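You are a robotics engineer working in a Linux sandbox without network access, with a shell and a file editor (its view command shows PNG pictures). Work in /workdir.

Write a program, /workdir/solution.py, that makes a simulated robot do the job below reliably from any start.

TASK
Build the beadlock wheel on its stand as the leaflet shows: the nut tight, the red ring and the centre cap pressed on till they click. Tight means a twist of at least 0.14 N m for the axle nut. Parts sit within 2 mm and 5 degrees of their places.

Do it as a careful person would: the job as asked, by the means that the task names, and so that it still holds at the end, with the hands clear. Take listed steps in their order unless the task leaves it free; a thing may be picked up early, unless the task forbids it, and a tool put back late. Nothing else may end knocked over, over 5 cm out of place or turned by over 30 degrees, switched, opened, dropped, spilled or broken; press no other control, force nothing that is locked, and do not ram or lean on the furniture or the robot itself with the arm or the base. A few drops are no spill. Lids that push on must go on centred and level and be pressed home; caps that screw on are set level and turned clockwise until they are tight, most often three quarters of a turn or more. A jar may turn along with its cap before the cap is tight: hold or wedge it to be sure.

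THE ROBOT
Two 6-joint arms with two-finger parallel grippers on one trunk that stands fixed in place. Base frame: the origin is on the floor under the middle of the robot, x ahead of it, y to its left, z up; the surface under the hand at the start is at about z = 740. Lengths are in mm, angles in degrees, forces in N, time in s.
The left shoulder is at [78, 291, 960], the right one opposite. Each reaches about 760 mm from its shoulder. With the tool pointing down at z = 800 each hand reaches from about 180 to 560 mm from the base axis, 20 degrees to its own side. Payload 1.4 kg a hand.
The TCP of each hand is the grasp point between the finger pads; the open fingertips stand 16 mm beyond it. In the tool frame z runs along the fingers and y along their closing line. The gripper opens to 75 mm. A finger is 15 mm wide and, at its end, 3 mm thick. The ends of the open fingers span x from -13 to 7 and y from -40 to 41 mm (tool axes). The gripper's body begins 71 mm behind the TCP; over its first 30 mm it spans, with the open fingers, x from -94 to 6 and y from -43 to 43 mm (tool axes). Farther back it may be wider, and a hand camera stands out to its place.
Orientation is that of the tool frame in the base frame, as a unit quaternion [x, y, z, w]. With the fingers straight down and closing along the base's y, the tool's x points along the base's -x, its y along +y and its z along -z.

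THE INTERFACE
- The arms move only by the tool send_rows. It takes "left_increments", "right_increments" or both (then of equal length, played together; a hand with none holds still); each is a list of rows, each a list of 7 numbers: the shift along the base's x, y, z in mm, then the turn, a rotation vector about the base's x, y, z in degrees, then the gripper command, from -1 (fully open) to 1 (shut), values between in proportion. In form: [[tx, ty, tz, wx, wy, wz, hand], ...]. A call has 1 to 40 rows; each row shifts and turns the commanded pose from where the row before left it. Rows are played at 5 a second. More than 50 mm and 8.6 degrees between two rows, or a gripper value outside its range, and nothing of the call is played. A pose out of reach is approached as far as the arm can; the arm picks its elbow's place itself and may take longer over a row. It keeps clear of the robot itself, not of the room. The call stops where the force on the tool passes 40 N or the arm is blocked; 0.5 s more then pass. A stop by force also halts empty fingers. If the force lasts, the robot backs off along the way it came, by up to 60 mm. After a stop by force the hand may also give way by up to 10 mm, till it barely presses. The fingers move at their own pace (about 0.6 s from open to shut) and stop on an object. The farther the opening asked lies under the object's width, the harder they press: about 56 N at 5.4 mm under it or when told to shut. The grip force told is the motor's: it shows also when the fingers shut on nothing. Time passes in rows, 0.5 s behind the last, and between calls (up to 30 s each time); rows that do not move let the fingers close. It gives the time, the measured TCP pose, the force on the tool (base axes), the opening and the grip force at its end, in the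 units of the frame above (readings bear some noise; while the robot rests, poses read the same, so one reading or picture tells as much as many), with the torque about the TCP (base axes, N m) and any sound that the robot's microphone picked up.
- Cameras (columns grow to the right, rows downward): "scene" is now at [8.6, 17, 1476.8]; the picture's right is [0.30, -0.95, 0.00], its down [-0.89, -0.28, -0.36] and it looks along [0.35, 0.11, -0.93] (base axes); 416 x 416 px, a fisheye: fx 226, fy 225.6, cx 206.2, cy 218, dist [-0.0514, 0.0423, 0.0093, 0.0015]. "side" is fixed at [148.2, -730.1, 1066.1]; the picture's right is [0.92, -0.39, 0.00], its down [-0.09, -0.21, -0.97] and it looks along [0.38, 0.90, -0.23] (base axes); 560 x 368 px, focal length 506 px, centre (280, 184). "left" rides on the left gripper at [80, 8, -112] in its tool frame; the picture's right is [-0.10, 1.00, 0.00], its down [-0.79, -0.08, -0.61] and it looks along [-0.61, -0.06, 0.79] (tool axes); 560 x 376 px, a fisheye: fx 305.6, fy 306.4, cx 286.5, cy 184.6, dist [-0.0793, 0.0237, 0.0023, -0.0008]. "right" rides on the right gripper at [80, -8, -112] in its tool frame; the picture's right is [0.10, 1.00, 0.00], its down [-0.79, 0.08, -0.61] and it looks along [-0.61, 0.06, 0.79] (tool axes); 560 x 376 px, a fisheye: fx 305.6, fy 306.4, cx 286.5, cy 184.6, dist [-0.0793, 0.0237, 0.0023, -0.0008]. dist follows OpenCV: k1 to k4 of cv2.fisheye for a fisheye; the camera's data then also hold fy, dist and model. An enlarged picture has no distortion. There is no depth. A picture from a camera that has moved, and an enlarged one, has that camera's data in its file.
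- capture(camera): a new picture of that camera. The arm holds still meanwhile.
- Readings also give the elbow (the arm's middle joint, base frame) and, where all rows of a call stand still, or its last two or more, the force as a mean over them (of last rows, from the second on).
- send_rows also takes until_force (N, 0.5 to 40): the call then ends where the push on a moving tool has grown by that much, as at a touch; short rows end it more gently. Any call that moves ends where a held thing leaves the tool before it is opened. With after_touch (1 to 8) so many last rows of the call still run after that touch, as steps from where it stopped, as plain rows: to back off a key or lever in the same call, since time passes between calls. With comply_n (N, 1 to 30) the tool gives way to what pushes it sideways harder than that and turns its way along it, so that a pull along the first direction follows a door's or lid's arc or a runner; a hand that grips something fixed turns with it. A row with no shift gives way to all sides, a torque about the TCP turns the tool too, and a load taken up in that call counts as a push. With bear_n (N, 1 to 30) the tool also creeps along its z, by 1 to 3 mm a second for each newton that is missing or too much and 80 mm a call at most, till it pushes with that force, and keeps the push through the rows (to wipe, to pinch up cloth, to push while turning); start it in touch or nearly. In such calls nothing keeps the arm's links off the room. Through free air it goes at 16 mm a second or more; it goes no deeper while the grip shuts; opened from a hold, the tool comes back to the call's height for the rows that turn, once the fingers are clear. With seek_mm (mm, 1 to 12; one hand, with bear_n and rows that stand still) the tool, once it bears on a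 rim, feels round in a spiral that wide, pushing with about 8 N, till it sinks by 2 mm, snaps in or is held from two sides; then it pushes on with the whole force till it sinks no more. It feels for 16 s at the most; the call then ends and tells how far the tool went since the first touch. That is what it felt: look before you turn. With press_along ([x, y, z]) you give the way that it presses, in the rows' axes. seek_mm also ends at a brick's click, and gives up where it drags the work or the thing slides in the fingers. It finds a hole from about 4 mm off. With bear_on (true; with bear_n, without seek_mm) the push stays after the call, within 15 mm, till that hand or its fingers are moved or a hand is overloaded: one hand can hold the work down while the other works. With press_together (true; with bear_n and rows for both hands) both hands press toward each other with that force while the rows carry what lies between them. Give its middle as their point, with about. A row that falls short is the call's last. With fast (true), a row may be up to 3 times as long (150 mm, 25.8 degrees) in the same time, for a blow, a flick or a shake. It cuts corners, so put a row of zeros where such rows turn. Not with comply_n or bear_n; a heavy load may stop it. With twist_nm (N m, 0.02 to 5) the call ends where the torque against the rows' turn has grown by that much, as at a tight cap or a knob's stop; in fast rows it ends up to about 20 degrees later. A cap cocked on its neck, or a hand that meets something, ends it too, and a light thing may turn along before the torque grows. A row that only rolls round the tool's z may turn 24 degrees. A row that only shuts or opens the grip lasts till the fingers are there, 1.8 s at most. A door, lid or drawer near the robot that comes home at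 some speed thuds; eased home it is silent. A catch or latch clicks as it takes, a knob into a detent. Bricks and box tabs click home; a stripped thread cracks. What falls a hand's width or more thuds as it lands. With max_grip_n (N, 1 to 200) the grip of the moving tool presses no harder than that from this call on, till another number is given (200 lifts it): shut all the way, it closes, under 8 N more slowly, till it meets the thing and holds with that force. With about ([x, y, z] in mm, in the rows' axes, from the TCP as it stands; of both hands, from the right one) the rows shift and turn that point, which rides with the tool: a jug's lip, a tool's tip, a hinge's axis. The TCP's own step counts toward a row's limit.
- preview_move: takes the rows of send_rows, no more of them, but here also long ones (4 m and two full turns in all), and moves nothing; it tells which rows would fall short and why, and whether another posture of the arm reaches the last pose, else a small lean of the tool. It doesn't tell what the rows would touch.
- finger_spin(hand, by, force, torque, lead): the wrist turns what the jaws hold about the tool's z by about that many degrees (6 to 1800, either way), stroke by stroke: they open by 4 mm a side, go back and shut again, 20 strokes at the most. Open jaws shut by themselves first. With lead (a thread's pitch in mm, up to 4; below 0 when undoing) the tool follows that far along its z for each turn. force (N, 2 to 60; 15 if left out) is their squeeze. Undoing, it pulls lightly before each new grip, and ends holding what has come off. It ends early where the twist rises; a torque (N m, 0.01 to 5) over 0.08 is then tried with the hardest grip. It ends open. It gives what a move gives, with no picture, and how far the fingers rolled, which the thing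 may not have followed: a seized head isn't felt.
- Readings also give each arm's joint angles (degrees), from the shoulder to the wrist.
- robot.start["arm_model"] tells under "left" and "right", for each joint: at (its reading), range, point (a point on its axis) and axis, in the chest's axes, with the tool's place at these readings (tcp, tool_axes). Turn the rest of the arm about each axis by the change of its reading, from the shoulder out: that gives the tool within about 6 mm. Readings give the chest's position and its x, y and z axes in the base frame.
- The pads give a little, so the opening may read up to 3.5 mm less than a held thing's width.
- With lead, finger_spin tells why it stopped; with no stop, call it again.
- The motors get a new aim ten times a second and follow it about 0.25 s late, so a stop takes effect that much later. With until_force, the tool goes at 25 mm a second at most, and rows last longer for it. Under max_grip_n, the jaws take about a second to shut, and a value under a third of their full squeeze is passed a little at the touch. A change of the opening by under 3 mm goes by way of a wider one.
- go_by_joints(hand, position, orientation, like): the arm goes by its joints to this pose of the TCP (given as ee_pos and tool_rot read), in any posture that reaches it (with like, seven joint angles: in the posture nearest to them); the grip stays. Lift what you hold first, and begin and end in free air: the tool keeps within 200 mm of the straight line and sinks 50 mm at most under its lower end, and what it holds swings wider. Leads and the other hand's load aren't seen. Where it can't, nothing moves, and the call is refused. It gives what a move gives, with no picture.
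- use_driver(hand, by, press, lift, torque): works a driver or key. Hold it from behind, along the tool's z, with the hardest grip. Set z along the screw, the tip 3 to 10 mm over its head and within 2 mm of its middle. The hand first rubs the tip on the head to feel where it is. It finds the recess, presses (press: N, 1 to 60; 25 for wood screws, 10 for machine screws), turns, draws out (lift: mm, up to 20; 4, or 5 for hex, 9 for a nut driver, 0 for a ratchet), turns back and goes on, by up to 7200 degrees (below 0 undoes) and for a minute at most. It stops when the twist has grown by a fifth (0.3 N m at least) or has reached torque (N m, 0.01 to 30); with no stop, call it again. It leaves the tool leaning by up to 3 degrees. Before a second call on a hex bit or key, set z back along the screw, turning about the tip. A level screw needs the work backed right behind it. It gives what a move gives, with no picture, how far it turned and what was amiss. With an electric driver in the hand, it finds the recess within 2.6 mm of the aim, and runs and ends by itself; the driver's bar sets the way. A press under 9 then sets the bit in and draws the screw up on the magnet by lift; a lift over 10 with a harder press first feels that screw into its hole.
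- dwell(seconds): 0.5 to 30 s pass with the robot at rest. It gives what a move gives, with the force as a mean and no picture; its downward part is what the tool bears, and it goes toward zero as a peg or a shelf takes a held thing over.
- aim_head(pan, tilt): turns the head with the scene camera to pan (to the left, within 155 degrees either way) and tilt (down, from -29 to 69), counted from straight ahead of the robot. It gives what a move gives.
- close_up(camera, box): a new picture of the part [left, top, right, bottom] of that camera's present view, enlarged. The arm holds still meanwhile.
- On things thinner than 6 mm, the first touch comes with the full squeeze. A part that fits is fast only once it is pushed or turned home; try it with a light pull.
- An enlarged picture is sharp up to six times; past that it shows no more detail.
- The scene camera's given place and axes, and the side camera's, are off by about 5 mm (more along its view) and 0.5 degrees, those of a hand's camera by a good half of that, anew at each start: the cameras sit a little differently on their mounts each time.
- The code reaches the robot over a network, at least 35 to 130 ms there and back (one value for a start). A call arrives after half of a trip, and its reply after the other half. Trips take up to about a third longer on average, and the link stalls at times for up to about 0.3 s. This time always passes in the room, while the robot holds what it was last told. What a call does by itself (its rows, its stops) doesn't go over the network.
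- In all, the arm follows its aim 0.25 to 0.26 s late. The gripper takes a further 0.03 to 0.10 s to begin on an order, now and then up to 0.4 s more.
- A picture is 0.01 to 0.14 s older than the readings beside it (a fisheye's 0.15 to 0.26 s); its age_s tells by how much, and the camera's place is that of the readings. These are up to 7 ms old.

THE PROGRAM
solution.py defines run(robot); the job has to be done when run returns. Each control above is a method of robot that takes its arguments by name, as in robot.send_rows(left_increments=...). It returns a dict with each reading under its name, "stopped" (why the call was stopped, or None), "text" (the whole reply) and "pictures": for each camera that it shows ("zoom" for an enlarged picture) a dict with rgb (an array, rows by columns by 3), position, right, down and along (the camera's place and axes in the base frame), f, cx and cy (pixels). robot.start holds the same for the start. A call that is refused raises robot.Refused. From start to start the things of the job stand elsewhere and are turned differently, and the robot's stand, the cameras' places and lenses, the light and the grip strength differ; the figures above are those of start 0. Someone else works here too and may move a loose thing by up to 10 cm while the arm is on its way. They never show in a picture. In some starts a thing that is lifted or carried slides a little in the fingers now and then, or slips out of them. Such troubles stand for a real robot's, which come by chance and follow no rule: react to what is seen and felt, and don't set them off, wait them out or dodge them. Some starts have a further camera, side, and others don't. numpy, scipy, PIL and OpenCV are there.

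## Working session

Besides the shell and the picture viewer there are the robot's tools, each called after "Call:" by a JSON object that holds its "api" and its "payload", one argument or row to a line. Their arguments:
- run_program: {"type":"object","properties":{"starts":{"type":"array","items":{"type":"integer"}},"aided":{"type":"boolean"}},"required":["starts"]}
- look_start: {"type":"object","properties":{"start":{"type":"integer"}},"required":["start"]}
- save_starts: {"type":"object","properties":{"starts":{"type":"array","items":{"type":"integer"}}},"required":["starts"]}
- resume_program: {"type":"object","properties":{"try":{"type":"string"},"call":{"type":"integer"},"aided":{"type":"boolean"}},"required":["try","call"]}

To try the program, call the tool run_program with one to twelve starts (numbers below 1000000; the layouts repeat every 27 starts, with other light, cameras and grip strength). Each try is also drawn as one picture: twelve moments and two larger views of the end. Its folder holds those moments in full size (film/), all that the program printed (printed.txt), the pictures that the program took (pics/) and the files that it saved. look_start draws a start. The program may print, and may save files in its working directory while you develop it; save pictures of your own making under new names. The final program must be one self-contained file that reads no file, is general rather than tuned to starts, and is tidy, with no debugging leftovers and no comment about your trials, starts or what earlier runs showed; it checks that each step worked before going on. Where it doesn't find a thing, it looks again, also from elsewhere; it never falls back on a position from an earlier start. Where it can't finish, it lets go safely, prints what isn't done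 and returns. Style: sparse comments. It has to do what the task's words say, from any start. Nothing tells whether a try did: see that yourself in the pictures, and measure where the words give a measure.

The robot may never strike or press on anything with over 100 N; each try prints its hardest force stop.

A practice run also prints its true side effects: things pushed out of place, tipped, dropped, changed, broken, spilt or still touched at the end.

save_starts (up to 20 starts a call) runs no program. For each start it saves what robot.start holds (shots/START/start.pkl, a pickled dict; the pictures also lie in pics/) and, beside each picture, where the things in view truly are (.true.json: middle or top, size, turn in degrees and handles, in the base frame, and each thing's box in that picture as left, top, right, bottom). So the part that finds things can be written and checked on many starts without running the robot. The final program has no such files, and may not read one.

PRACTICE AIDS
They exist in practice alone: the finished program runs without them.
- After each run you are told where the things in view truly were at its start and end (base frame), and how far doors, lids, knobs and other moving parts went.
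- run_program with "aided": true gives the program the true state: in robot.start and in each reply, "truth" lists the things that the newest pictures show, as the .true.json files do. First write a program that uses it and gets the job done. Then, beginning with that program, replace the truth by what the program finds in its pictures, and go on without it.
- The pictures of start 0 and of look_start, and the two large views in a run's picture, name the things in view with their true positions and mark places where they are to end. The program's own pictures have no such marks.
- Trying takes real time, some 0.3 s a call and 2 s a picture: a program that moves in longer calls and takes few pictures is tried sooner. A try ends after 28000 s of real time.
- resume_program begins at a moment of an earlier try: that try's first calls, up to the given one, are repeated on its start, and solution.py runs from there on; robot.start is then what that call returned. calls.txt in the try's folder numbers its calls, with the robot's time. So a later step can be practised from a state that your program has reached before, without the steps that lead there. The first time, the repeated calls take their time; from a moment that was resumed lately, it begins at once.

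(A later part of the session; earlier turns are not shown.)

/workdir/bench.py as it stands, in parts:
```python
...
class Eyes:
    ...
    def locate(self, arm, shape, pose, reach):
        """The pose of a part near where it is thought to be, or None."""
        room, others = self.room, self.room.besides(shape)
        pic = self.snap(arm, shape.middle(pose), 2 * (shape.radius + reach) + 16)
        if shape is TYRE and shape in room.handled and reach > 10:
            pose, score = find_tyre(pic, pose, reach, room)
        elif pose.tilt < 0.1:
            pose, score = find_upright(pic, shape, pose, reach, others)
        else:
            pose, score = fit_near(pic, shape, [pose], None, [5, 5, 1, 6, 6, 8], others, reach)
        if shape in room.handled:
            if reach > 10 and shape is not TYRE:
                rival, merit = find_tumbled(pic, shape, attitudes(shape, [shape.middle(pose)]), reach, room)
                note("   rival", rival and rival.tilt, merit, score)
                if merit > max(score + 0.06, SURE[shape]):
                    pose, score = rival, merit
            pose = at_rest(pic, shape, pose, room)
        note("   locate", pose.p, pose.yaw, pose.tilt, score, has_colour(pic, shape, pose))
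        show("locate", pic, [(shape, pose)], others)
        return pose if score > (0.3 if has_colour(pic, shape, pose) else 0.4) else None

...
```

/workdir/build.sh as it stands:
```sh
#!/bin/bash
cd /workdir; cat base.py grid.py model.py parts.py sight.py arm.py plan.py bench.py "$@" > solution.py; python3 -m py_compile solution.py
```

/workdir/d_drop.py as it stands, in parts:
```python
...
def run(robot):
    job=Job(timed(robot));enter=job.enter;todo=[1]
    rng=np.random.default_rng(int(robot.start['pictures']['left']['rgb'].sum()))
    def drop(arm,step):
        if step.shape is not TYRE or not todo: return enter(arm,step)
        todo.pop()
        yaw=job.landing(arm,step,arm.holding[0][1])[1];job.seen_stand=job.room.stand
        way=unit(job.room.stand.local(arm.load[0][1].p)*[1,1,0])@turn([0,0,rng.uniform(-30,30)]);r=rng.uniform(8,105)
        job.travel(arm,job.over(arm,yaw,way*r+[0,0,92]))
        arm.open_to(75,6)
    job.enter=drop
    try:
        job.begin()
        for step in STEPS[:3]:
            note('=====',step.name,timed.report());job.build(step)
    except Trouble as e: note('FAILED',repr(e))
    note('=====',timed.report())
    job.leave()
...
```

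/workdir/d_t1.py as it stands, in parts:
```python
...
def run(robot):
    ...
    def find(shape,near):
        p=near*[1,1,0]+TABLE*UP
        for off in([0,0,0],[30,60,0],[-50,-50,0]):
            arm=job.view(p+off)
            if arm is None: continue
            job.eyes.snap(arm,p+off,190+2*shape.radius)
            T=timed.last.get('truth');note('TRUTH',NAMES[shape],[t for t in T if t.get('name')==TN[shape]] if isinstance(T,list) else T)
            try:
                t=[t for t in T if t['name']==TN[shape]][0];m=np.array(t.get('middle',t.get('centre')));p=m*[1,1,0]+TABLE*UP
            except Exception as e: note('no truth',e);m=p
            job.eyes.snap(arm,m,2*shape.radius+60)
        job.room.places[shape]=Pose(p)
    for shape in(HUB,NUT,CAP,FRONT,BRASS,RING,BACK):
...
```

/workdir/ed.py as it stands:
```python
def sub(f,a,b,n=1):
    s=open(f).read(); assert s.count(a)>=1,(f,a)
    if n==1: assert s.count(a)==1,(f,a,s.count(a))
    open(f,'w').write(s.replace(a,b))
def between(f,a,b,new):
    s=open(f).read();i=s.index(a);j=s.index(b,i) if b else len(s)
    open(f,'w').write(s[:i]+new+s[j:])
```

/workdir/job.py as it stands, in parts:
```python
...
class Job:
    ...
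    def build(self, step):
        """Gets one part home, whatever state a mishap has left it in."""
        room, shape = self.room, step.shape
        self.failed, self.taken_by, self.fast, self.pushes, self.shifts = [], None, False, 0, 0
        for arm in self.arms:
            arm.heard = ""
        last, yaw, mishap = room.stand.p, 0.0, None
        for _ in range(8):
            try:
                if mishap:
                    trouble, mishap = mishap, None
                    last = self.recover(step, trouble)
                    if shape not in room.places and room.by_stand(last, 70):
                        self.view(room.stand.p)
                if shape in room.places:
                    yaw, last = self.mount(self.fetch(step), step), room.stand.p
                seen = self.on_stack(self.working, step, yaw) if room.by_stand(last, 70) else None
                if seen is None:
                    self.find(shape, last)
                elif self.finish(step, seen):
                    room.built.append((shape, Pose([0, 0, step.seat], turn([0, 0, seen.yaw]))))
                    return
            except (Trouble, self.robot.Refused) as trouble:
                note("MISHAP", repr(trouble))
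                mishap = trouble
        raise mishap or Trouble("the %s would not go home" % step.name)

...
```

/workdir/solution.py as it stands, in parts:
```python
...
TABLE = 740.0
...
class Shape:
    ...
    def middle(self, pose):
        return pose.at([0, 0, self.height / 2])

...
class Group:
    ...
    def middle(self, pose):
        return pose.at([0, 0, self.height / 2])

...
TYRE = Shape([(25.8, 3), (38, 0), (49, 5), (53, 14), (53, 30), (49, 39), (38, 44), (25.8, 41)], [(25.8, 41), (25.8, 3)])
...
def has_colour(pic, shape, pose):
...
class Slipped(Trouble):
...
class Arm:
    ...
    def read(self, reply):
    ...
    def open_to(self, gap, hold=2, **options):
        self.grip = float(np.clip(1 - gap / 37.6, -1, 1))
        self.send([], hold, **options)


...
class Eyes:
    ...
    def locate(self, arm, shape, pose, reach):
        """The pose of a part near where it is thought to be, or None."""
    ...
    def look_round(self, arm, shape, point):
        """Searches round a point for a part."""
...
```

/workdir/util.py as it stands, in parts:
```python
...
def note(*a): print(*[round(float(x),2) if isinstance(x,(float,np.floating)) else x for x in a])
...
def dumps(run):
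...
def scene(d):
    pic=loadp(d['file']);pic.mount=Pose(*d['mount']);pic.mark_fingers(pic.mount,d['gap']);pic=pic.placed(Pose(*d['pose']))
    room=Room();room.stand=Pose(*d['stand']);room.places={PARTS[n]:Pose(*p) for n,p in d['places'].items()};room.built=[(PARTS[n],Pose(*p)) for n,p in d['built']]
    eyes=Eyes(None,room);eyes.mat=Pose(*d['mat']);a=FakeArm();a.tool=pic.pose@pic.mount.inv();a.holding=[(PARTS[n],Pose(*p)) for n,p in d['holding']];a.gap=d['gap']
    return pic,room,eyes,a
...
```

Call:
{"api": "run_program", "payload": {
  "starts": [240,241,242,243,244,245,246,248],
  "aided": true
}}

```text
start 240: the program crashed; ended at 156 s after 131 calls; force stops 0; side effects: none; picture: runs/056_start240/film.png
truly, at the start (base frame, mm): hexagon hub middle [585.0, 170.0, 758.0], turned 106.0 degrees; back rim half middle [343.0, 198.0, 748.0], turned 14.0 degrees; brass weight ring middle [309.0, 91.0, 753.0], turned 44.0 degrees; crawler tyre middle [540.0, 350.0, 762.0], turned -162.0 degrees; front rim half middle [547.0, 32.0, 753.0], turned 174.0 degrees; axle nut middle [602.0, 240.0, 748.0], turned -42.0 degrees; beadlock ring middle [554.0, -75.0, 743.0], turned 108.0 degrees; centre cap middle [413.0, 15.0, 745.0], turned 166.0 degrees; printed bumper middle [420.0, -185.0, 749.0], turned -6.0 degrees; wheel stand middle [465.0, 165.0, 776.0], turned -90.0 degrees; brown mailer left inner wall middle [402.0, -299.0, 741.0], turned to -0.0 degrees (shut 90.0, open 0.0); brown mailer left wall top middle [402.0, -330.0, 741.0], turned to -0.0 degrees (shut 90.0, open 0.0); door lever middle [139.0, 572.0, 1021.0], turned to -0.0 degrees (shut 0.0, open 40.0); brown mailer left front ear middle [323.0, -373.0, 741.0],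 turned to -0.0 degrees (shut 90.0, open 0.0); brown mailer left outer wall middle [402.0, -363.0, 741.0], turned to -0.0 degrees (shut 90.0, open 0.0); brown mailer left back ear middle [481.0, -373.0, 741.0], turned to 0.0 degrees (shut 90.0, open 0.0)
truly, at the end (base frame, mm): hexagon hub middle [465.0, 165.0, 784.0], turned 99.0 degrees; back rim half middle [464.0, 164.0, 766.0], turned 39.0 degrees; brass weight ring middle [309.0, 91.0, 753.0], turned 44.0 degrees; crawler tyre middle [512.0, 219.0, 774.0], turned -163.0 degrees; front rim half middle [547.0, 32.0, 753.0], turned 174.0 degrees; axle nut middle [602.0, 240.0, 748.0], turned -42.0 degrees; beadlock ring middle [554.0, -75.0, 743.0], turned 108.0 degrees; centre cap middle [413.0, 15.0, 745.0], turned 166.0 degrees; wheel stand middle [465.0, 165.0, 776.0], turned -90.0 degrees; brown mailer left front ear middle [323.0, -373.0, 741.0], turned to -0.0 degrees (shut 90.0, open 0.0); wheel leaflet middle [761.0, 149.0, 873.0], turned -98.0 degrees; brown mailer left wall top middle [402.0, -330.0, 741.0], turned to -0.0 degrees (shut 90.0, open 0.0); brown mailer left inner wall middle [402.0, -299.0, 741.0], turned to -0.0 degrees (shut 90.0, open 0.0); brown mailer left outer wall middle [402.0, -363.0, 741.0], turned to -0.0 degrees (shut 90.0, open 0.0); brown mailer front wall middle [322.0, -480.0, 741.0], turned to 0.0 degrees (shut 90.0, open 0.0); printed bumper middle [420.0, -185.0, 749.0], turned -6.0 degrees
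truly, parts that move: brown mailer left inner wall turns from 90 (shut) to 0 (open) degrees: -0 at the start, -0 to -0 on the way, -0 at the end; brown mailer left wall top turns from 90 (shut) to 0 (open) degrees: -0 at the start, -0 to -0 on the way, -0 at the end; door lever turns from 0 (shut) to 40 (open) degrees: -0 at the start, -0 to -0 on the way, -0 at the end; brown mailer left front ear turns from 90 (shut) to 0 (open) degrees: -0 at the start, -0 to -0 on the way, -0 at the end; brown mailer left outer wall turns from 90 (shut) to 0 (open) degrees: -0 at the start, -0 to -0 on the way, -0 at the end; brown mailer left back ear turns from 90 (shut) to 0 (open) degrees: 0 at the start, 0 to 0 on the way, 0 at the end; door turns from 0 (shut) to 100 (open) degrees: 0 at the start, 0 to 0 on the way, 0 at the end; brown mailer front wall turns from 90 (shut) to 0 (open) degrees: 0 at the start, 0 to 0 on the way, 0 at the end
  r = _umath_linalg.det(a, signature=signature)
Traceback (most recent call last):
  File "solution.py", line 2223, in run
    note('=====',step.name,timed.report());job.build(step)
                                           ~~~~~~~~~^^^^^^
  File "solution.py", line 2144, in build
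    yaw, last = self.mount(self.fetch(step), step), room.stand.p
                ~~~~~~~~~~^^^^^^^^^^^^^^^^^^^^^^^^
  File "solution.py", line 1885, in mount
    arm.move(self.over(arm, yaw, [0, 0, step.let_go]), 5)
    ~~~~~~~~^^^^^^^^^^^^^^^^^^^^^^^^^^^^^^^^^^^^^^^^^^^^^
  File "solution.py", line 950, in move
    return self.send(self.leads(self.line(goal, step)), hold)
                                ~~~~~~~~~^^^^^^^^^^^^
  File "solution.py", line 942, in line
    way = start.to(goal)
  File "solution.py", line 56, in to
    return np.r_[other.p - self.p, turn_of(other.R @ self.R.T)]
                                   ~~~~~~~^^^^^^^^^^^^^^^^^^^^
  File "solution.py", line 22, in turn_of
    return Rot.from_matrix(matrix).as_rotvec(degrees=True)
           ~~~~~~~~~~~~~~~^^^^^^^^
  File "scipy/spatial/transform/_rotation.pyx", line 1159, in scipy.spatial.transform._rotation.Rotation.from_matrix
numpy.linalg.LinAlgError: SVD did not converge

start 241: the program crashed; ended at 197 s after 158 calls; force stops 0; side effects: none; picture: runs/056_start241/film.png
truly, at the start (base frame, mm): hexagon hub middle [578.0, 132.0, 758.0], turned -65.0 degrees; back rim half middle [557.0, -120.0, 748.0], turned 170.0 degrees; brass weight ring middle [250.0, -196.0, 753.0], turned 32.0 degrees; crawler tyre middle [526.0, 49.0, 762.0], turned 55.0 degrees; front rim half middle [396.0, -267.0, 753.0], turned 60.0 degrees; axle nut middle [615.0, -29.0, 748.0], turned -31.0 degrees; beadlock ring middle [297.0, -20.0, 743.0], turned 51.0 degrees; centre cap middle [329.0, -100.0, 745.0], turned -46.0 degrees; door lever middle [502.0, 448.0, 1021.0], turned to -0.0 degrees (shut 0.0, open 40.0); door middle [298.0, 652.0, 999.0], turned to 0.0 degrees (shut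 0.0, open 100.0); printed bumper middle [166.0, -286.0, 749.0], turned -51.0 degrees; wheel stand middle [445.0, -71.0, 776.0], turned -135.0 degrees; wheel leaflet middle [620.0, -296.0, 873.0], turned -136.0 degrees; brown mailer left lid wing middle [127.0, -526.0, 741.0], turned to 0.0 degrees (shut 90.0, open 0.0)
truly, at the end (base frame, mm): hexagon hub middle [445.0, -71.0, 784.0], turned -105.0 degrees; back rim half middle [445.0, -71.0, 765.0], turned -166.0 degrees; brass weight ring middle [250.0, -196.0, 753.0], turned 32.0 degrees; crawler tyre middle [447.0, -63.0, 783.0], turned 55.0 degrees; front rim half middle [396.0, -267.0, 753.0], turned 60.0 degrees; axle nut middle [615.0, -29.0, 748.0], turned -31.0 degrees; beadlock ring middle [297.0, -20.0, 743.0], turned 51.0 degrees; centre cap middle [329.0, -100.0, 745.0], turned -46.0 degrees; wheel stand middle [445.0, -71.0, 776.0], turned -135.0 degrees; printed bumper middle [166.0, -286.0, 749.0], turned -51.0 degrees; brown mailer left back ear middle [77.0, -462.0, 741.0], turned to 0.0 degrees (shut 90.0, open 0.0); wheel leaflet middle [620.0, -296.0, 873.0], turned -136.0 degrees; brown mailer left lid wing middle [127.0, -526.0, 741.0], turned to 0.0 degrees (shut 90.0, open 0.0); brown mailer back wall middle [2.0, -539.0, 741.0], turned to -0.0 degrees (shut 90.0, open 0.0); brown mailer middle [-55.0, -482.0, 741.0], turned -135.0 degrees; brown mailer lid middle [58.0, -595.0, 741.0], turned to -0.0 degrees (shut 90.0, open 0.0)
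truly, parts that move: door lever turns from 0 (shut) to 40 (open) degrees: -0 at the start, -0 to -0 on the way, -0 at the end; door turns from 0 (shut) to 100 (open) degrees: 0 at the start, 0 to 0 on the way, 0 at the end; brown mailer left lid wing turns from 90 (shut) to 0 (open) degrees: 0 at the start, 0 to 0 on the way, 0 at the end; brown mailer back wall turns from 90 (shut) to 0 (open) degrees: -0 at the start, -0 to -0 on the way, -0 at the end; brown mailer lid turns from 90 (shut) to 0 (open) degrees: -0 at the start, -0 to -0 on the way, -0 at the end; brown mailer front wall turns from 90 (shut) to 0 (open) degrees: 0 at the start, 0 to 0 on the way, 0 at the end; brown mailer left back ear turns from 90 (shut) to 0 (open) degrees: 0 at the start, 0 to 0 on the way, 0 at the end
  r = _umath_linalg.det(a, signature=signature)
Traceback (most recent call last):
  File "solution.py", line 2223, in run
    note('=====',step.name,timed.report());job.build(step)
                                           ~~~~~~~~~^^^^^^
  File "solution.py", line 2144, in build
    yaw, last = self.mount(self.fetch(step), step), room.stand.p
                ~~~~~~~~~~^^^^^^^^^^^^^^^^^^^^^^^^
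  File "solution.py", line 1885, in mount
    arm.move(self.over(arm, yaw, [0, 0, step.let_go]), 5)
    ~~~~~~~~^^^^^^^^^^^^^^^^^^^^^^^^^^^^^^^^^^^^^^^^^^^^^
  File "solution.py", line 950, in move
    return self.send(self.leads(self.line(goal, step)), hold)
                                ~~~~~~~~~^^^^^^^^^^^^
  File "solution.py", line 942, in line
    way = start.to(goal)
  File "solution.py", line 56, in to
    return np.r_[other.p - self.p, turn_of(other.R @ self.R.T)]
                                   ~~~~~~~^^^^^^^^^^^^^^^^^^^^
  File "solution.py", line 22, in turn_of
    return Rot.from_matrix(matrix).as_rotvec(degrees=True)
           ~~~~~~~~~~~~~~~^^^^^^^^
  File "scipy/spatial/transform/_rotation.pyx", line 1159, in scipy.spatial.transform._rotation.Rotation.from_matrix
numpy.linalg.LinAlgError: SVD did not converge

start 242: the program crashed; ended at 239 s after 174 calls; force stops 0; side effects: none; picture: runs/056_start242/film.png
truly, at the start (base frame, mm): hexagon hub middle [520.0, -104.0, 758.0], turned 35.0 degrees; back rim half middle [616.0, -12.0, 748.0], turned -105.0 degrees; brass weight ring middle [399.0, 141.0, 753.0], turned 67.0 degrees; crawler tyre middle [579.0, 164.0, 762.0], turned 146.0 degrees; front rim half middle [408.0, -119.0, 753.0], turned -115.0 degrees; axle nut middle [359.0, 67.0, 748.0], turned -94.0 degrees; beadlock ring middle [339.0, -38.0, 743.0], turned 87.0 degrees; centre cap middle [255.0, -149.0, 745.0], turned 113.0 degrees; wheel stand middle [481.0, 35.0, 776.0], turned -135.0 degrees; printed bumper middle [202.0, -180.0, 749.0], turned -51.0 degrees; brown mailer left inner wall middle [108.0, -248.0, 741.0], turned to -0.0 degrees (shut 90.0, open 0.0); brown mailer left lid wing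 middle [163.0, -420.0, 741.0], turned to 0.0 degrees (shut 90.0, open 0.0); wheel leaflet middle [702.0, -186.0, 873.0], turned -125.0 degrees
truly, at the end (base frame, mm): hexagon hub middle [481.0, 36.0, 784.0], turned 38.0 degrees; back rim half middle [481.0, 36.0, 765.0], turned -22.0 degrees; brass weight ring middle [399.0, 141.0, 753.0], turned 67.0 degrees; crawler tyre middle [511.0, 141.0, 768.0], turned 110.0 degrees; front rim half middle [408.0, -119.0, 753.0], turned -115.0 degrees; axle nut middle [359.0, 67.0, 748.0], turned -94.0 degrees; beadlock ring middle [339.0, -38.0, 743.0], turned 87.0 degrees; centre cap middle [255.0, -149.0, 745.0], turned 113.0 degrees; wheel stand middle [481.0, 35.0, 776.0], turned -135.0 degrees; brown mailer left lid wing middle [163.0, -420.0, 741.0], turned to 0.0 degrees (shut 90.0, open 0.0); printed bumper middle [202.0, -180.0, 749.0], turned -51.0 degrees; brown mailer left inner wall middle [108.0, -248.0, 741.0], turned to -0.0 degrees (shut 90.0, open 0.0); brown mailer lid middle [93.0, -489.0, 741.0], turned to -0.0 degrees (shut 90.0, open 0.0); brown mailer back wall middle [37.0, -433.0, 741.0], turned to -0.0 degrees (shut 90.0, open 0.0); brown mailer tuck flap middle [146.0, -542.0, 741.0], turned to -0.0 degrees (shut 90.0, open 0.0); brown mailer middle [-20.0, -376.0, 741.0], turned -135.0 degrees
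truly, parts that move: brown mailer left inner wall turns from 90 (shut) to 0 (open) degrees: -0 at the start, -0 to -0 on the way, -0 at the end; brown mailer left lid wing turns from 90 (shut) to 0 (open) degrees: 0 at the start, 0 to 0 on the way, 0 at the end; door lever turns from 0 (shut) to 40 (open) degrees: -0 at the start, -0 to -0 on the way, -0 at the end; door turns from 0 (shut) to 100 (open) degrees: 0 at the start, 0 to 0 on the way, 0 at the end; brown mailer lid turns from 90 (shut) to 0 (open) degrees: -0 at the start, -0 to -0 on the way, -0 at the end; brown mailer tuck flap turns from 90 (shut) to 0 (open) degrees: -0 at the start, -0 to -0 on the way, -0 at the end; brown mailer front wall turns from 90 (shut) to 0 (open) degrees: 0 at the start, 0 to 0 on the way, 0 at the end; brown mailer left back ear turns from 90 (shut) to 0 (open) degrees: 0 at the start, 0 to 0 on the way, 0 at the end
  r = _umath_linalg.det(a, signature=signature)
Traceback (most recent call last):
  File "solution.py", line 2223, in run
    note('=====',step.name,timed.report());job.build(step)
                                           ~~~~~~~~~^^^^^^
  File "solution.py", line 2144, in build
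    yaw, last = self.mount(self.fetch(step), step), room.stand.p
                ~~~~~~~~~~^^^^^^^^^^^^^^^^^^^^^^^^
  File "solution.py", line 1885, in mount
    arm.move(self.over(arm, yaw, [0, 0, step.let_go]), 5)
    ~~~~~~~~^^^^^^^^^^^^^^^^^^^^^^^^^^^^^^^^^^^^^^^^^^^^^
  File "solution.py", line 950, in move
    return self.send(self.leads(self.line(goal, step)), hold)
                                ~~~~~~~~~^^^^^^^^^^^^
  File "solution.py", line 942, in line
    way = start.to(goal)
  File "solution.py", line 56, in to
    return np.r_[other.p - self.p, turn_of(other.R @ self.R.T)]
                                   ~~~~~~~^^^^^^^^^^^^^^^^^^^^
  File "solution.py", line 22, in turn_of
    return Rot.from_matrix(matrix).as_rotvec(degrees=True)
           ~~~~~~~~~~~~~~~^^^^^^^^
  File "scipy/spatial/transform/_rotation.pyx", line 1159, in scipy.spatial.transform._rotation.Rotation.from_matrix
numpy.linalg.LinAlgError: SVD did not converge

start 243: the program crashed; ended at 155 s after 123 calls; force stops 0; side effects: none; picture: runs/056_start243/film.png
truly, at the start (base frame, mm): hexagon hub middle [577.0, 215.0, 758.0], turned 100.0 degrees; back rim half middle [510.0, 150.0, 748.0], turned -101.0 degrees; brass weight ring middle [410.0, 81.0, 753.0], turned 33.0 degrees; crawler tyre middle [723.0, 42.0, 762.0], turned -104.0 degrees; front rim half middle [501.0, -196.0, 753.0], turned -152.0 degrees; axle nut middle [395.0, -25.0, 748.0], turned 106.0 degrees; beadlock ring middle [260.0, -74.0, 743.0], turned -88.0 degrees; centre cap middle [365.0, -95.0, 745.0], turned 129.0 degrees; printed bumper middle [237.0, -216.0, 749.0], turned -51.0 degrees; wheel stand middle [516.0, 0.0, 776.0], turned -135.0 degrees; brown mailer left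 inner wall middle [144.0, -283.0, 741.0], turned to -0.0 degrees (shut 90.0, open 0.0); brown mailer left wall top middle [122.0, -306.0, 741.0], turned to -0.0 degrees (shut 90.0, open 0.0); brown mailer left outer wall middle [99.0, -328.0, 741.0], turned to -0.0 degrees (shut 90.0, open 0.0); brown mailer left back ear middle [147.0, -392.0, 741.0], turned to 0.0 degrees (shut 90.0, open 0.0); wheel leaflet middle [684.0, -274.0, 873.0], turned -134.0 degrees; brown mailer left lid wing middle [198.0, -455.0, 741.0], turned to 0.0 degrees (shut 90.0, open 0.0)
truly, at the end (base frame, mm): hexagon hub middle [516.0, 0.0, 784.0], turned 88.0 degrees; back rim half middle [516.0, 0.0, 765.0], turned -92.0 degrees; brass weight ring middle [410.0, 81.0, 753.0], turned 33.0 degrees; crawler tyre middle [578.0, 34.0, 775.0], turned -165.0 degrees; front rim half middle [501.0, -196.0, 753.0], turned -152.0 degrees; axle nut middle [395.0, -25.0, 748.0], turned 106.0 degrees; beadlock ring middle [260.0, -74.0, 743.0], turned -88.0 degrees; centre cap middle [365.0, -95.0, 745.0], turned 129.0 degrees; wheel stand middle [516.0, 0.0, 776.0], turned -135.0 degrees; brown mailer left inner wall middle [144.0, -283.0, 741.0], turned to -0.0 degrees (shut 90.0, open 0.0); brown mailer left back ear middle [147.0, -392.0, 741.0], turned to 0.0 degrees (shut 90.0, open 0.0); printed bumper middle [237.0, -216.0, 749.0], turned -51.0 degrees; brown mailer left lid wing middle [198.0, -455.0, 741.0], turned to 0.0 degrees (shut 90.0, open 0.0); brown mailer back wall middle [73.0, -469.0, 741.0], turned to -0.0 degrees (shut 90.0, open 0.0); brown mailer middle [16.0, -412.0, 741.0], turned -135.0 degrees; brown mailer lid middle [128.0, -524.0, 741.0], turned to -0.0 degrees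 (shut 90.0, open 0.0)
truly, parts that move: brown mailer left inner wall turns from 90 (shut) to 0 (open) degrees: -0 at the start, -0 to -0 on the way, -0 at the end; brown mailer left wall top turns from 90 (shut) to 0 (open) degrees: -0 at the start, -0 to -0 on the way, -0 at the end; brown mailer left outer wall turns from 90 (shut) to 0 (open) degrees: -0 at the start, -0 to -0 on the way, -0 at the end; brown mailer left back ear turns from 90 (shut) to 0 (open) degrees: 0 at the start, 0 to 0 on the way, 0 at the end; brown mailer left lid wing turns from 90 (shut) to 0 (open) degrees: 0 at the start, 0 to 0 on the way, 0 at the end; door lever turns from 0 (shut) to 40 (open) degrees: -0 at the start, -0 to -0 on the way, -0 at the end; brown mailer back wall turns from 90 (shut) to 0 (open) degrees: -0 at the start, -0 to -0 on the way, -0 at the end; brown mailer lid turns from 90 (shut) to 0 (open) degrees: -0 at the start, -0 to -0 on the way, -0 at the end
  r = _umath_linalg.det(a, signature=signature)
Traceback (most recent call last):
  File "solution.py", line 2223, in run
    note('=====',step.name,timed.report());job.build(step)
                                           ~~~~~~~~~^^^^^^
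  File "solution.py", line 2144, in build
    yaw, last = self.mount(self.fetch(step), step), room.stand.p
                ~~~~~~~~~~^^^^^^^^^^^^^^^^^^^^^^^^
  File "solution.py", line 1885, in mount
    arm.move(self.over(arm, yaw, [0, 0, step.let_go]), 5)
    ~~~~~~~~^^^^^^^^^^^^^^^^^^^^^^^^^^^^^^^^^^^^^^^^^^^^^
  File "solution.py", line 950, in move
    return self.send(self.leads(self.line(goal, step)), hold)
                                ~~~~~~~~~^^^^^^^^^^^^
  File "solution.py", line 942, in line
    way = start.to(goal)
  File "solution.py", line 56, in to
    return np.r_[other.p - self.p, turn_of(other.R @ self.R.T)]
                                   ~~~~~~~^^^^^^^^^^^^^^^^^^^^
  File "solution.py", line 22, in turn_of
    return Rot.from_matrix(matrix).as_rotvec(degrees=True)
           ~~~~~~~~~~~~~~~^^^^^^^^
  File "scipy/spatial/transform/_rotation.pyx", line 1159, in scipy.spatial.transform._rotation.Rotation.from_matrix
numpy.linalg.LinAlgError: SVD did not converge

start 244: the program crashed; ended at 171 s after 135 calls; force stops 0; side effects: none; picture: runs/056_start244/film.png
truly, at the start (base frame, mm): hexagon hub middle [377.0, 61.0, 758.0], turned 158.0 degrees; back rim half middle [472.0, 163.0, 748.0], turned 15.0 degrees; brass weight ring middle [236.0, 9.0, 753.0], turned -152.0 degrees; crawler tyre middle [591.0, 41.0, 762.0], turned 92.0 degrees; front rim half middle [301.0, -135.0, 753.0], turned 154.0 degrees; axle nut middle [494.0, -115.0, 748.0], turned -76.0 degrees; beadlock ring middle [356.0, -229.0, 743.0], turned -13.0 degrees; centre cap middle [255.0, -78.0, 745.0], turned 25.0 degrees; wheel stand middle [410.0, -35.0, 776.0], turned -135.0 degrees; wheel leaflet middle [566.0, -316.0, 873.0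], turned -128.0 degrees; printed bumper middle [131.0, -251.0, 749.0], turned -51.0 degrees; brown mailer left lid wing middle [92.0, -490.0, 741.0], turned to 0.0 degrees (shut 90.0, open 0.0)
truly, at the end (base frame, mm): hexagon hub middle [410.0, -35.0, 784.0], turned 134.0 degrees; back rim half middle [410.0, -36.0, 765.0], turned 14.0 degrees; brass weight ring middle [236.0, 9.0, 753.0], turned -152.0 degrees; crawler tyre middle [512.0, -30.0, 769.0], turned 35.0 degrees; front rim half middle [301.0, -135.0, 753.0], turned 154.0 degrees; axle nut middle [494.0, -115.0, 748.0], turned -76.0 degrees; beadlock ring middle [356.0, -229.0, 743.0], turned -13.0 degrees; centre cap middle [255.0, -78.0, 745.0], turned 25.0 degrees; wheel stand middle [410.0, -35.0, 776.0], turned -135.0 degrees; printed bumper middle [131.0, -251.0, 749.0], turned -51.0 degrees; wheel leaflet middle [566.0, -316.0, 873.0], turned -128.0 degrees; brown mailer left lid wing middle [92.0, -490.0, 741.0], turned to 0.0 degrees (shut 90.0, open 0.0); brown mailer lid middle [22.0, -560.0, 741.0], turned to -0.0 degrees (shut 90.0, open 0.0); brown mailer back wall middle [-33.0, -504.0, 741.0], turned to -0.0 degrees (shut 90.0, open 0.0); brown mailer tuck flap middle [75.0, -613.0, 741.0], turned to -0.0 degrees (shut 90.0, open 0.0); brown mailer middle [-91.0, -447.0, 741.0], turned -135.0 degrees
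truly, parts that move: brown mailer left lid wing turns from 90 (shut) to 0 (open) degrees: 0 at the start, 0 to 0 on the way, 0 at the end; door lever turns from 0 (shut) to 40 (open) degrees: -0 at the start, -0 to -0 on the way, -0 at the end; door turns from 0 (shut) to 100 (open) degrees: 0 at the start, 0 to 0 on the way, 0 at the end; brown mailer lid turns from 90 (shut) to 0 (open) degrees: -0 at the start, -0 to -0 on the way, -0 at the end; brown mailer back wall turns from 90 (shut) to 0 (open) degrees: -0 at the start, -0 to -0 on the way, -0 at the end; brown mailer tuck flap turns from 90 (shut) to 0 (open) degrees: -0 at the start, -0 to -0 on the way, -0 at the end
  r = _umath_linalg.det(a, signature=signature)
Traceback (most recent call last):
  File "solution.py", line 2223, in run
    note('=====',step.name,timed.report());job.build(step)
                                           ~~~~~~~~~^^^^^^
  File "solution.py", line 2144, in build
    yaw, last = self.mount(self.fetch(step), step), room.stand.p
                ~~~~~~~~~~^^^^^^^^^^^^^^^^^^^^^^^^
  File "solution.py", line 1885, in mount
    arm.move(self.over(arm, yaw, [0, 0, step.let_go]), 5)
    ~~~~~~~~^^^^^^^^^^^^^^^^^^^^^^^^^^^^^^^^^^^^^^^^^^^^^
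  File "solution.py", line 950, in move
    return self.send(self.leads(self.line(goal, step)), hold)
                                ~~~~~~~~~^^^^^^^^^^^^
  File "solution.py", line 942, in line
    way = start.to(goal)
  File "solution.py", line 56, in to
    return np.r_[other.p - self.p, turn_of(other.R @ self.R.T)]
                                   ~~~~~~~^^^^^^^^^^^^^^^^^^^^
  File "solution.py", line 22, in turn_of
    return Rot.from_matrix(matrix).as_rotvec(degrees=True)
           ~~~~~~~~~~~~~~~^^^^^^^^
  File "scipy/spatial/transform/_rotation.pyx", line 1159, in scipy.spatial.transform._rotation.Rotation.from_matrix
numpy.linalg.LinAlgError: SVD did not converge

start 245: the program crashed; ended at 219 s after 184 calls; force stops 0; side effects: none; picture: runs/056_start245/film.png
truly, at the start (base frame, mm): hexagon hub middle [350.0, 168.0, 758.0], turned -35.0 degrees; back rim half middle [320.0, 329.0, 748.0], turned 13.0 degrees; brass weight ring middle [381.0, -103.0, 753.0], turned 50.0 degrees; crawler tyre middle [472.0, 311.0, 762.0], turned -101.0 degrees; front rim half middle [467.0, 32.0, 753.0], turned -161.0 degrees; axle nut middle [365.0, 72.0, 748.0], turned -16.0 degrees; beadlock ring middle [583.0, 102.0, 743.0], turned -93.0 degrees; centre cap middle [312.0, 68.0, 745.0], turned -90.0 degrees; printed bumper middle [420.0, -185.0, 749.0], turned -6.0 degrees; wheel stand middle [465.0, 165.0, 776.0], turned -90.0 degrees; brown mailer left inner wall middle [402.0, -299.0, 741.0], turned to -0.0 degrees (shut 90.0, open 0.0); brown mailer left wall top middle [402.0, -330.0, 741.0], turned to -0.0 degrees (shut 90.0, open 0.0); brown mailer left front ear middle [323.0, -373.0, 741.0], turned to -0.0 degrees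 (shut 90.0, open 0.0); brown mailer left outer wall middle [402.0, -363.0, 741.0], turned to -0.0 degrees (shut 90.0, open 0.0); door lever middle [139.0, 572.0, 1021.0], turned to -0.0 degrees (shut 0.0, open 40.0); brown mailer left back ear middle [481.0, -373.0, 741.0], turned to 0.0 degrees (shut 90.0, open 0.0)
truly, at the end (base frame, mm): hexagon hub middle [465.0, 164.0, 784.0], turned -20.0 degrees; back rim half middle [465.0, 164.0, 765.0], turned -19.0 degrees; brass weight ring middle [381.0, -103.0, 753.0], turned 50.0 degrees; crawler tyre middle [433.0, 236.0, 771.0], turned -99.0 degrees; front rim half middle [467.0, 32.0, 753.0], turned -161.0 degrees; axle nut middle [365.0, 72.0, 748.0], turned -16.0 degrees; beadlock ring middle [583.0, 102.0, 743.0], turned -93.0 degrees; centre cap middle [312.0, 68.0, 745.0], turned -90.0 degrees; wheel stand middle [465.0, 165.0, 776.0], turned -90.0 degrees; brown mailer left front ear middle [323.0, -373.0, 741.0], turned to -0.0 degrees (shut 90.0, open 0.0); brown mailer left wall top middle [402.0, -330.0, 741.0], turned to -0.0 degrees (shut 90.0, open 0.0); brown mailer left inner wall middle [402.0, -299.0, 741.0], turned to -0.0 degrees (shut 90.0, open 0.0); brown mailer front wall middle [322.0, -480.0, 741.0], turned to 0.0 degrees (shut 90.0, open 0.0); brown mailer left outer wall middle [402.0, -363.0, 741.0], turned to -0.0 degrees (shut 90.0, open 0.0); wheel leaflet middle [740.0, 110.0, 873.0], turned -90.0 degrees; printed bumper middle [420.0, -185.0, 749.0], turned -6.0 degrees
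truly, parts that move: brown mailer left inner wall turns from 90 (shut) to 0 (open) degrees: -0 at the start, -0 to -0 on the way, -0 at the end; brown mailer left wall top turns from 90 (shut) to 0 (open) degrees: -0 at the start, -0 to -0 on the way, -0 at the end; brown mailer left front ear turns from 90 (shut) to 0 (open) degrees: -0 at the start, -0 to -0 on the way, -0 at the end; brown mailer left outer wall turns from 90 (shut) to 0 (open) degrees: -0 at the start, -0 to -0 on the way, -0 at the end; door lever turns from 0 (shut) to 40 (open) degrees: -0 at the start, -0 to -0 on the way, -0 at the end; brown mailer left back ear turns from 90 (shut) to 0 (open) degrees: 0 at the start, 0 to 0 on the way, 0 at the end; door turns from 0 (shut) to 100 (open) degrees: 0 at the start, 0 to 0 on the way, 0 at the end; brown mailer front wall turns from 90 (shut) to 0 (open) degrees: 0 at the start, 0 to 0 on the way, 0 at the end
  r = _umath_linalg.det(a, signature=signature)
Traceback (most recent call last):
  File "solution.py", line 2223, in run
    note('=====',step.name,timed.report());job.build(step)
                                           ~~~~~~~~~^^^^^^
  File "solution.py", line 2144, in build
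    yaw, last = self.mount(self.fetch(step), step), room.stand.p
                ~~~~~~~~~~^^^^^^^^^^^^^^^^^^^^^^^^
  File "solution.py", line 1885, in mount
    arm.move(self.over(arm, yaw, [0, 0, step.let_go]), 5)
    ~~~~~~~~^^^^^^^^^^^^^^^^^^^^^^^^^^^^^^^^^^^^^^^^^^^^^
  File "solution.py", line 950, in move
    return self.send(self.leads(self.line(goal, step)), hold)
                                ~~~~~~~~~^^^^^^^^^^^^
  File "solution.py", line 942, in line
    way = start.to(goal)
  File "solution.py", line 56, in to
    return np.r_[other.p - self.p, turn_of(other.R @ self.R.T)]
                                   ~~~~~~~^^^^^^^^^^^^^^^^^^^^
  File "solution.py", line 22, in turn_of
    return Rot.from_matrix(matrix).as_rotvec(degrees=True)
           ~~~~~~~~~~~~~~~^^^^^^^^
  File "scipy/spatial/transform/_rotation.pyx", line 1159, in scipy.spatial.transform._rotation.Rotation.from_matrix
numpy.linalg.LinAlgError: SVD did not converge

start 246: the program crashed; ended at 166 s after 129 calls; force stops 0; side effects: none; picture: runs/056_start246/film.png
truly, at the start (base frame, mm): hexagon hub middle [313.0, -21.0, 758.0], turned 0.0 degrees; back rim half middle [535.0, -67.0, 748.0], turned -177.0 degrees; brass weight ring middle [462.0, -73.0, 753.0], turned -90.0 degrees; crawler tyre middle [511.0, 242.0, 762.0], turned -9.0 degrees; front rim half middle [359.0, 215.0, 753.0], turned -47.0 degrees; axle nut middle [322.0, -71.0, 748.0], turned -4.0 degrees; beadlock ring middle [358.0, -165.0, 743.0], turned -108.0 degrees; centre cap middle [356.0, 72.0, 745.0], turned 86.0 degrees; wheel stand middle [465.0, 65.0, 776.0], turned -90.0 degrees; printed bumper middle [420.0, -285.0, 749.0], turned -6.0 degrees; brown mailer left inner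 wall middle [402.0, -399.0, 741.0], turned to -0.0 degrees (shut 90.0, open 0.0); brown mailer left wall top middle [402.0, -430.0, 741.0], turned to -0.0 degrees (shut 90.0, open 0.0); brown mailer left front ear middle [323.0, -473.0, 741.0], turned to -0.0 degrees (shut 90.0, open 0.0); door lever middle [139.0, 472.0, 1021.0], turned to -0.0 degrees (shut 0.0, open 40.0); brown mailer left outer wall middle [402.0, -463.0, 741.0], turned to -0.0 degrees (shut 90.0, open 0.0); brown mailer left back ear middle [481.0, -473.0, 741.0], turned to 0.0 degrees (shut 90.0, open 0.0)
truly, at the end (base frame, mm): hexagon hub middle [465.0, 65.0, 784.0], turned 32.0 degrees; back rim half middle [465.0, 65.0, 765.0], turned -148.0 degrees; brass weight ring middle [462.0, -73.0, 753.0], turned -90.0 degrees; crawler tyre middle [439.0, 141.0, 771.0], turned -24.0 degrees; front rim half middle [359.0, 215.0, 753.0], turned -47.0 degrees; axle nut middle [322.0, -71.0, 748.0], turned -4.0 degrees; beadlock ring middle [358.0, -165.0, 743.0], turned -108.0 degrees; centre cap middle [356.0, 72.0, 745.0], turned 86.0 degrees; wheel stand middle [465.0, 65.0, 776.0], turned -90.0 degrees; brown mailer left front ear middle [323.0, -473.0, 741.0], turned to -0.0 degrees (shut 90.0, open 0.0); brown mailer left inner wall middle [402.0, -399.0, 741.0], turned to -0.0 degrees (shut 90.0, open 0.0); printed bumper middle [420.0, -285.0, 749.0], turned -6.0 degrees; brown mailer left wall top middle [402.0, -430.0, 741.0], turned to -0.0 degrees (shut 90.0, open 0.0); brown mailer left outer wall middle [402.0, -463.0, 741.0], turned to -0.0 degrees (shut 90.0, open 0.0); wheel leaflet middle [760.0, 57.0, 873.0], turned -93.0 degrees; brown mailer front wall middle [322.0, -580.0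, 741.0], turned to 0.0 degrees (shut 90.0, open 0.0)
truly, parts that move: brown mailer left inner wall turns from 90 (shut) to 0 (open) degrees: -0 at the start, -0 to -0 on the way, -0 at the end; brown mailer left wall top turns from 90 (shut) to 0 (open) degrees: -0 at the start, -0 to -0 on the way, -0 at the end; brown mailer left front ear turns from 90 (shut) to 0 (open) degrees: -0 at the start, -0 to -0 on the way, -0 at the end; door lever turns from 0 (shut) to 40 (open) degrees: -0 at the start, -0 to -0 on the way, -0 at the end; brown mailer left outer wall turns from 90 (shut) to 0 (open) degrees: -0 at the start, -0 to -0 on the way, -0 at the end; brown mailer left back ear turns from 90 (shut) to 0 (open) degrees: 0 at the start, 0 to 0 on the way, 0 at the end; door turns from 0 (shut) to 100 (open) degrees: 0 at the start, 0 to 0 on the way, 0 at the end; brown mailer front wall turns from 90 (shut) to 0 (open) degrees: 0 at the start, 0 to 0 on the way, 0 at the end
  r = _umath_linalg.det(a, signature=signature)
Traceback (most recent call last):
  File "solution.py", line 2223, in run
    note('=====',step.name,timed.report());job.build(step)
                                           ~~~~~~~~~^^^^^^
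  File "solution.py", line 2144, in build
    yaw, last = self.mount(self.fetch(step), step), room.stand.p
                ~~~~~~~~~~^^^^^^^^^^^^^^^^^^^^^^^^
  File "solution.py", line 1885, in mount
    arm.move(self.over(arm, yaw, [0, 0, step.let_go]), 5)
    ~~~~~~~~^^^^^^^^^^^^^^^^^^^^^^^^^^^^^^^^^^^^^^^^^^^^^
  File "solution.py", line 950, in move
    return self.send(self.leads(self.line(goal, step)), hold)
                                ~~~~~~~~~^^^^^^^^^^^^
  File "solution.py", line 942, in line
    way = start.to(goal)
  File "solution.py", line 56, in to
    return np.r_[other.p - self.p, turn_of(other.R @ self.R.T)]
                                   ~~~~~~~^^^^^^^^^^^^^^^^^^^^
  File "solution.py", line 22, in turn_of
    return Rot.from_matrix(matrix).as_rotvec(degrees=True)
           ~~~~~~~~~~~~~~~^^^^^^^^
  File "scipy/spatial/transform/_rotation.pyx", line 1159, in scipy.spatial.transform._rotation.Rotation.from_matrix
numpy.linalg.LinAlgError: SVD did not converge

start 248: the program crashed; ended at 159 s after 126 calls; force stops 0; side effects: none; picture: runs/056_start248/film.png
truly, at the start (base frame, mm): hexagon hub middle [503.0, 232.0, 758.0], turned -3.0 degrees; back rim half middle [594.0, 261.0, 748.0], turned 93.0 degrees; brass weight ring middle [417.0, 64.0, 753.0], turned 85.0 degrees; crawler tyre middle [683.0, 131.0, 762.0], turned -61.0 degrees; front rim half middle [500.0, -88.0, 753.0], turned -143.0 degrees; axle nut middle [426.0, -51.0, 748.0], turned -120.0 degrees; beadlock ring middle [338.0, -73.0, 743.0], turned 176.0 degrees; centre cap middle [663.0, -3.0, 745.0], turned -168.0 degrees; printed bumper middle [272.0, -180.0, 749.0], turned -51.0 degrees; brown mailer left inner wall middle [179.0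, -248.0, 741.0], turned to -0.0 degrees (shut 90.0, open 0.0); brown mailer left wall top middle [157.0, -270.0, 741.0], turned to -0.0 degrees (shut 90.0, open 0.0); brown mailer left outer wall middle [134.0, -293.0, 741.0], turned to -0.0 degrees (shut 90.0, open 0.0); brown mailer left back ear middle [183.0, -356.0, 741.0], turned to 0.0 degrees (shut 90.0, open 0.0); brown mailer left lid wing middle [233.0, -420.0, 741.0], turned to 0.0 degrees (shut 90.0, open 0.0); wheel stand middle [552.0, 35.0, 776.0], turned -135.0 degrees; brown mailer middle [51.0, -376.0, 741.0], turned -135.0 degrees
truly, at the end (base frame, mm): hexagon hub middle [552.0, 35.0, 784.0], turned -27.0 degrees; back rim half middle [552.0, 35.0, 765.0], turned 93.0 degrees; brass weight ring middle [417.0, 64.0, 753.0], turned 85.0 degrees; crawler tyre middle [612.0, 99.0, 770.0], turned -87.0 degrees; front rim half middle [500.0, -88.0, 753.0], turned -143.0 degrees; axle nut middle [426.0, -51.0, 748.0], turned -120.0 degrees; beadlock ring middle [338.0, -73.0, 743.0], turned 176.0 degrees; centre cap middle [663.0, -3.0, 745.0], turned -168.0 degrees; wheel stand middle [552.0, 35.0, 776.0], turned -135.0 degrees; brown mailer left back ear middle [183.0, -356.0, 741.0], turned to 0.0 degrees (shut 90.0, open 0.0); brown mailer left wall top middle [157.0, -270.0, 741.0], turned to -0.0 degrees (shut 90.0, open 0.0); brown mailer left inner wall middle [179.0, -248.0, 741.0], turned to -0.0 degrees (shut 90.0, open 0.0); brown mailer left outer wall middle [134.0, -293.0, 741.0], turned to -0.0 degrees (shut 90.0, open 0.0); brown mailer left lid wing middle [233.0, -420.0, 741.0], turned to 0.0 degrees (shut 90.0, open 0.0); printed bumper middle [272.0, -180.0, 749.0], turned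 -51.0 degrees; brown mailer back wall middle [108.0, -433.0, 741.0], turned to -0.0 degrees (shut 90.0, open 0.0)
truly, parts that move: brown mailer left inner wall turns from 90 (shut) to 0 (open) degrees: -0 at the start, -0 to -0 on the way, -0 at the end; brown mailer left wall top turns from 90 (shut) to 0 (open) degrees: -0 at the start, -0 to -0 on the way, -0 at the end; brown mailer left outer wall turns from 90 (shut) to 0 (open) degrees: -0 at the start, -0 to -0 on the way, -0 at the end; brown mailer left back ear turns from 90 (shut) to 0 (open) degrees: 0 at the start, 0 to 0 on the way, 0 at the end; brown mailer left lid wing turns from 90 (shut) to 0 (open) degrees: 0 at the start, 0 to 0 on the way, 0 at the end; brown mailer back wall turns from 90 (shut) to 0 (open) degrees: -0 at the start, -0 to -0 on the way, -0 at the end; brown mailer lid turns from 90 (shut) to 0 (open) degrees: -0 at the start, -0 to -0 on the way, -0 at the end
  r = _umath_linalg.det(a, signature=signature)
Traceback (most recent call last):
  File "solution.py", line 2223, in run
    note('=====',step.name,timed.report());job.build(step)
                                           ~~~~~~~~~^^^^^^
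  File "solution.py", line 2144, in build
    yaw, last = self.mount(self.fetch(step), step), room.stand.p
                ~~~~~~~~~~^^^^^^^^^^^^^^^^^^^^^^^^
  File "solution.py", line 1885, in mount
    arm.move(self.over(arm, yaw, [0, 0, step.let_go]), 5)
    ~~~~~~~~^^^^^^^^^^^^^^^^^^^^^^^^^^^^^^^^^^^^^^^^^^^^^
  File "solution.py", line 950, in move
    return self.send(self.leads(self.line(goal, step)), hold)
                                ~~~~~~~~~^^^^^^^^^^^^
  File "solution.py", line 942, in line
    way = start.to(goal)
  File "solution.py", line 56, in to
    return np.r_[other.p - self.p, turn_of(other.R @ self.R.T)]
                                   ~~~~~~~^^^^^^^^^^^^^^^^^^^^
  File "solution.py", line 22, in turn_of
    return Rot.from_matrix(matrix).as_rotvec(degrees=True)
           ~~~~~~~~~~~~~~~^^^^^^^^
  File "scipy/spatial/transform/_rotation.pyx", line 1159, in scipy.spatial.transform._rotation.Rotation.from_matrix
numpy.linalg.LinAlgError: SVD did not converge
```

```bash
cd /workdir && python3 - <<'EOF'
from ed import *
sub('d_drop.py','''        arm.open_to(75,6)
''','''        arm.open_to(75,6)
        raise Slipped('dropped for the test')
''')
sub('d_drop.py','''    except Trouble as e: note('FAILED',repr(e))
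''','''    except Exception as e:
        import traceback;note('FAILED',repr(e),traceback.format_exc()[-600:])
''')
EOF
./build.sh dev.py job.py d_drop.py; sed -i 's/^        for _ in range(8):$/        for _ in range(4):/' solution.py
cat > t_ty.py <<'EOF'
exec(open('util.py').read())
D=dumps('055_start248')
for i in (11,18,39):
    pic,room,eyes,a=scene(D[i]);room.handled.add(TYRE);eyes.snap=lambda *a:pic
    p=eyes.look_round(a,TYRE,np.array([552,35,TABLE]));print(p and (TYRE.middle(p),p.tilt))
    p=eyes.locate(a,TYRE,p,6)
EOF
python3 t_ty.py
```

```text
   tyre [610.03 -23.24 766.83] 10.94 -68.87 0.43 0.72
   tyre [599.75 -25.13 773.67] 14.77 -64.24 0.44 0.7
   locate [601.4  -18.57 749.69] -29.85 14.77 0.44 False
(array([603.84, -23.62, 770.96]), np.float64(14.76723410511615))
   locate [602.53 -19.16 749.11] -29.94 13.87 0.34 False
   tyre [606.04 -25.21 766.54] 10.91 -47.25 0.44 0.7
   tyre [603.51 -25.54 768.65] 11.78 -49.4 0.46 0.71
   locate [599.84 -22.38 747.76] 29.73 11.78 0.46 False
(array([602.77, -25.79, 769.29]), np.float64(11.776885186519001))
   locate [599.64 -21.99 748.11] 29.61 12.32 0.36 False
   tyre [604.18 -25.59 767.23] 12.26 -48.03 0.75 0.77
   tyre [603.78 -25.68 767.71] 12.26 -47.88 0.74 0.78
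   locate [599.15 -22.57 748.07] 30.64 12.26 0.74 True
(array([602.28, -26.03, 769.57]), np.float64(12.260684744503852))
   locate [599.01 -22.47 748.17] 30.64 12.42 0.51 True
```

```bash
cd /workdir && python3 - <<'EOF'
from ed import *
sub('bench.py','''        if shape is TYRE and shape in room.handled and reach > 10:
''','''        by_outline = shape is TYRE and shape in room.handled
        if by_outline and reach > 10:
''')
sub('bench.py','if reach > 10 and shape is not TYRE:','if reach > 10 and not by_outline:')
sub('bench.py','score > (0.3 if has_colour(pic, shape, pose) else 0.4)','score > (0.3 if by_outline or has_colour(pic, shape, pose) else 0.4)')
EOF
./build.sh dev.py job.py d_drop.py; sed -i 's/^        for _ in range(8):$/        for _ in range(4):/' solution.py; python3 t_ty.py | tail -2
```

```text
(array([602.28, -26.03, 769.57]), np.float64(12.260684744503852))
   locate [599.01 -22.47 748.17] 30.64 12.42 0.51 True
```

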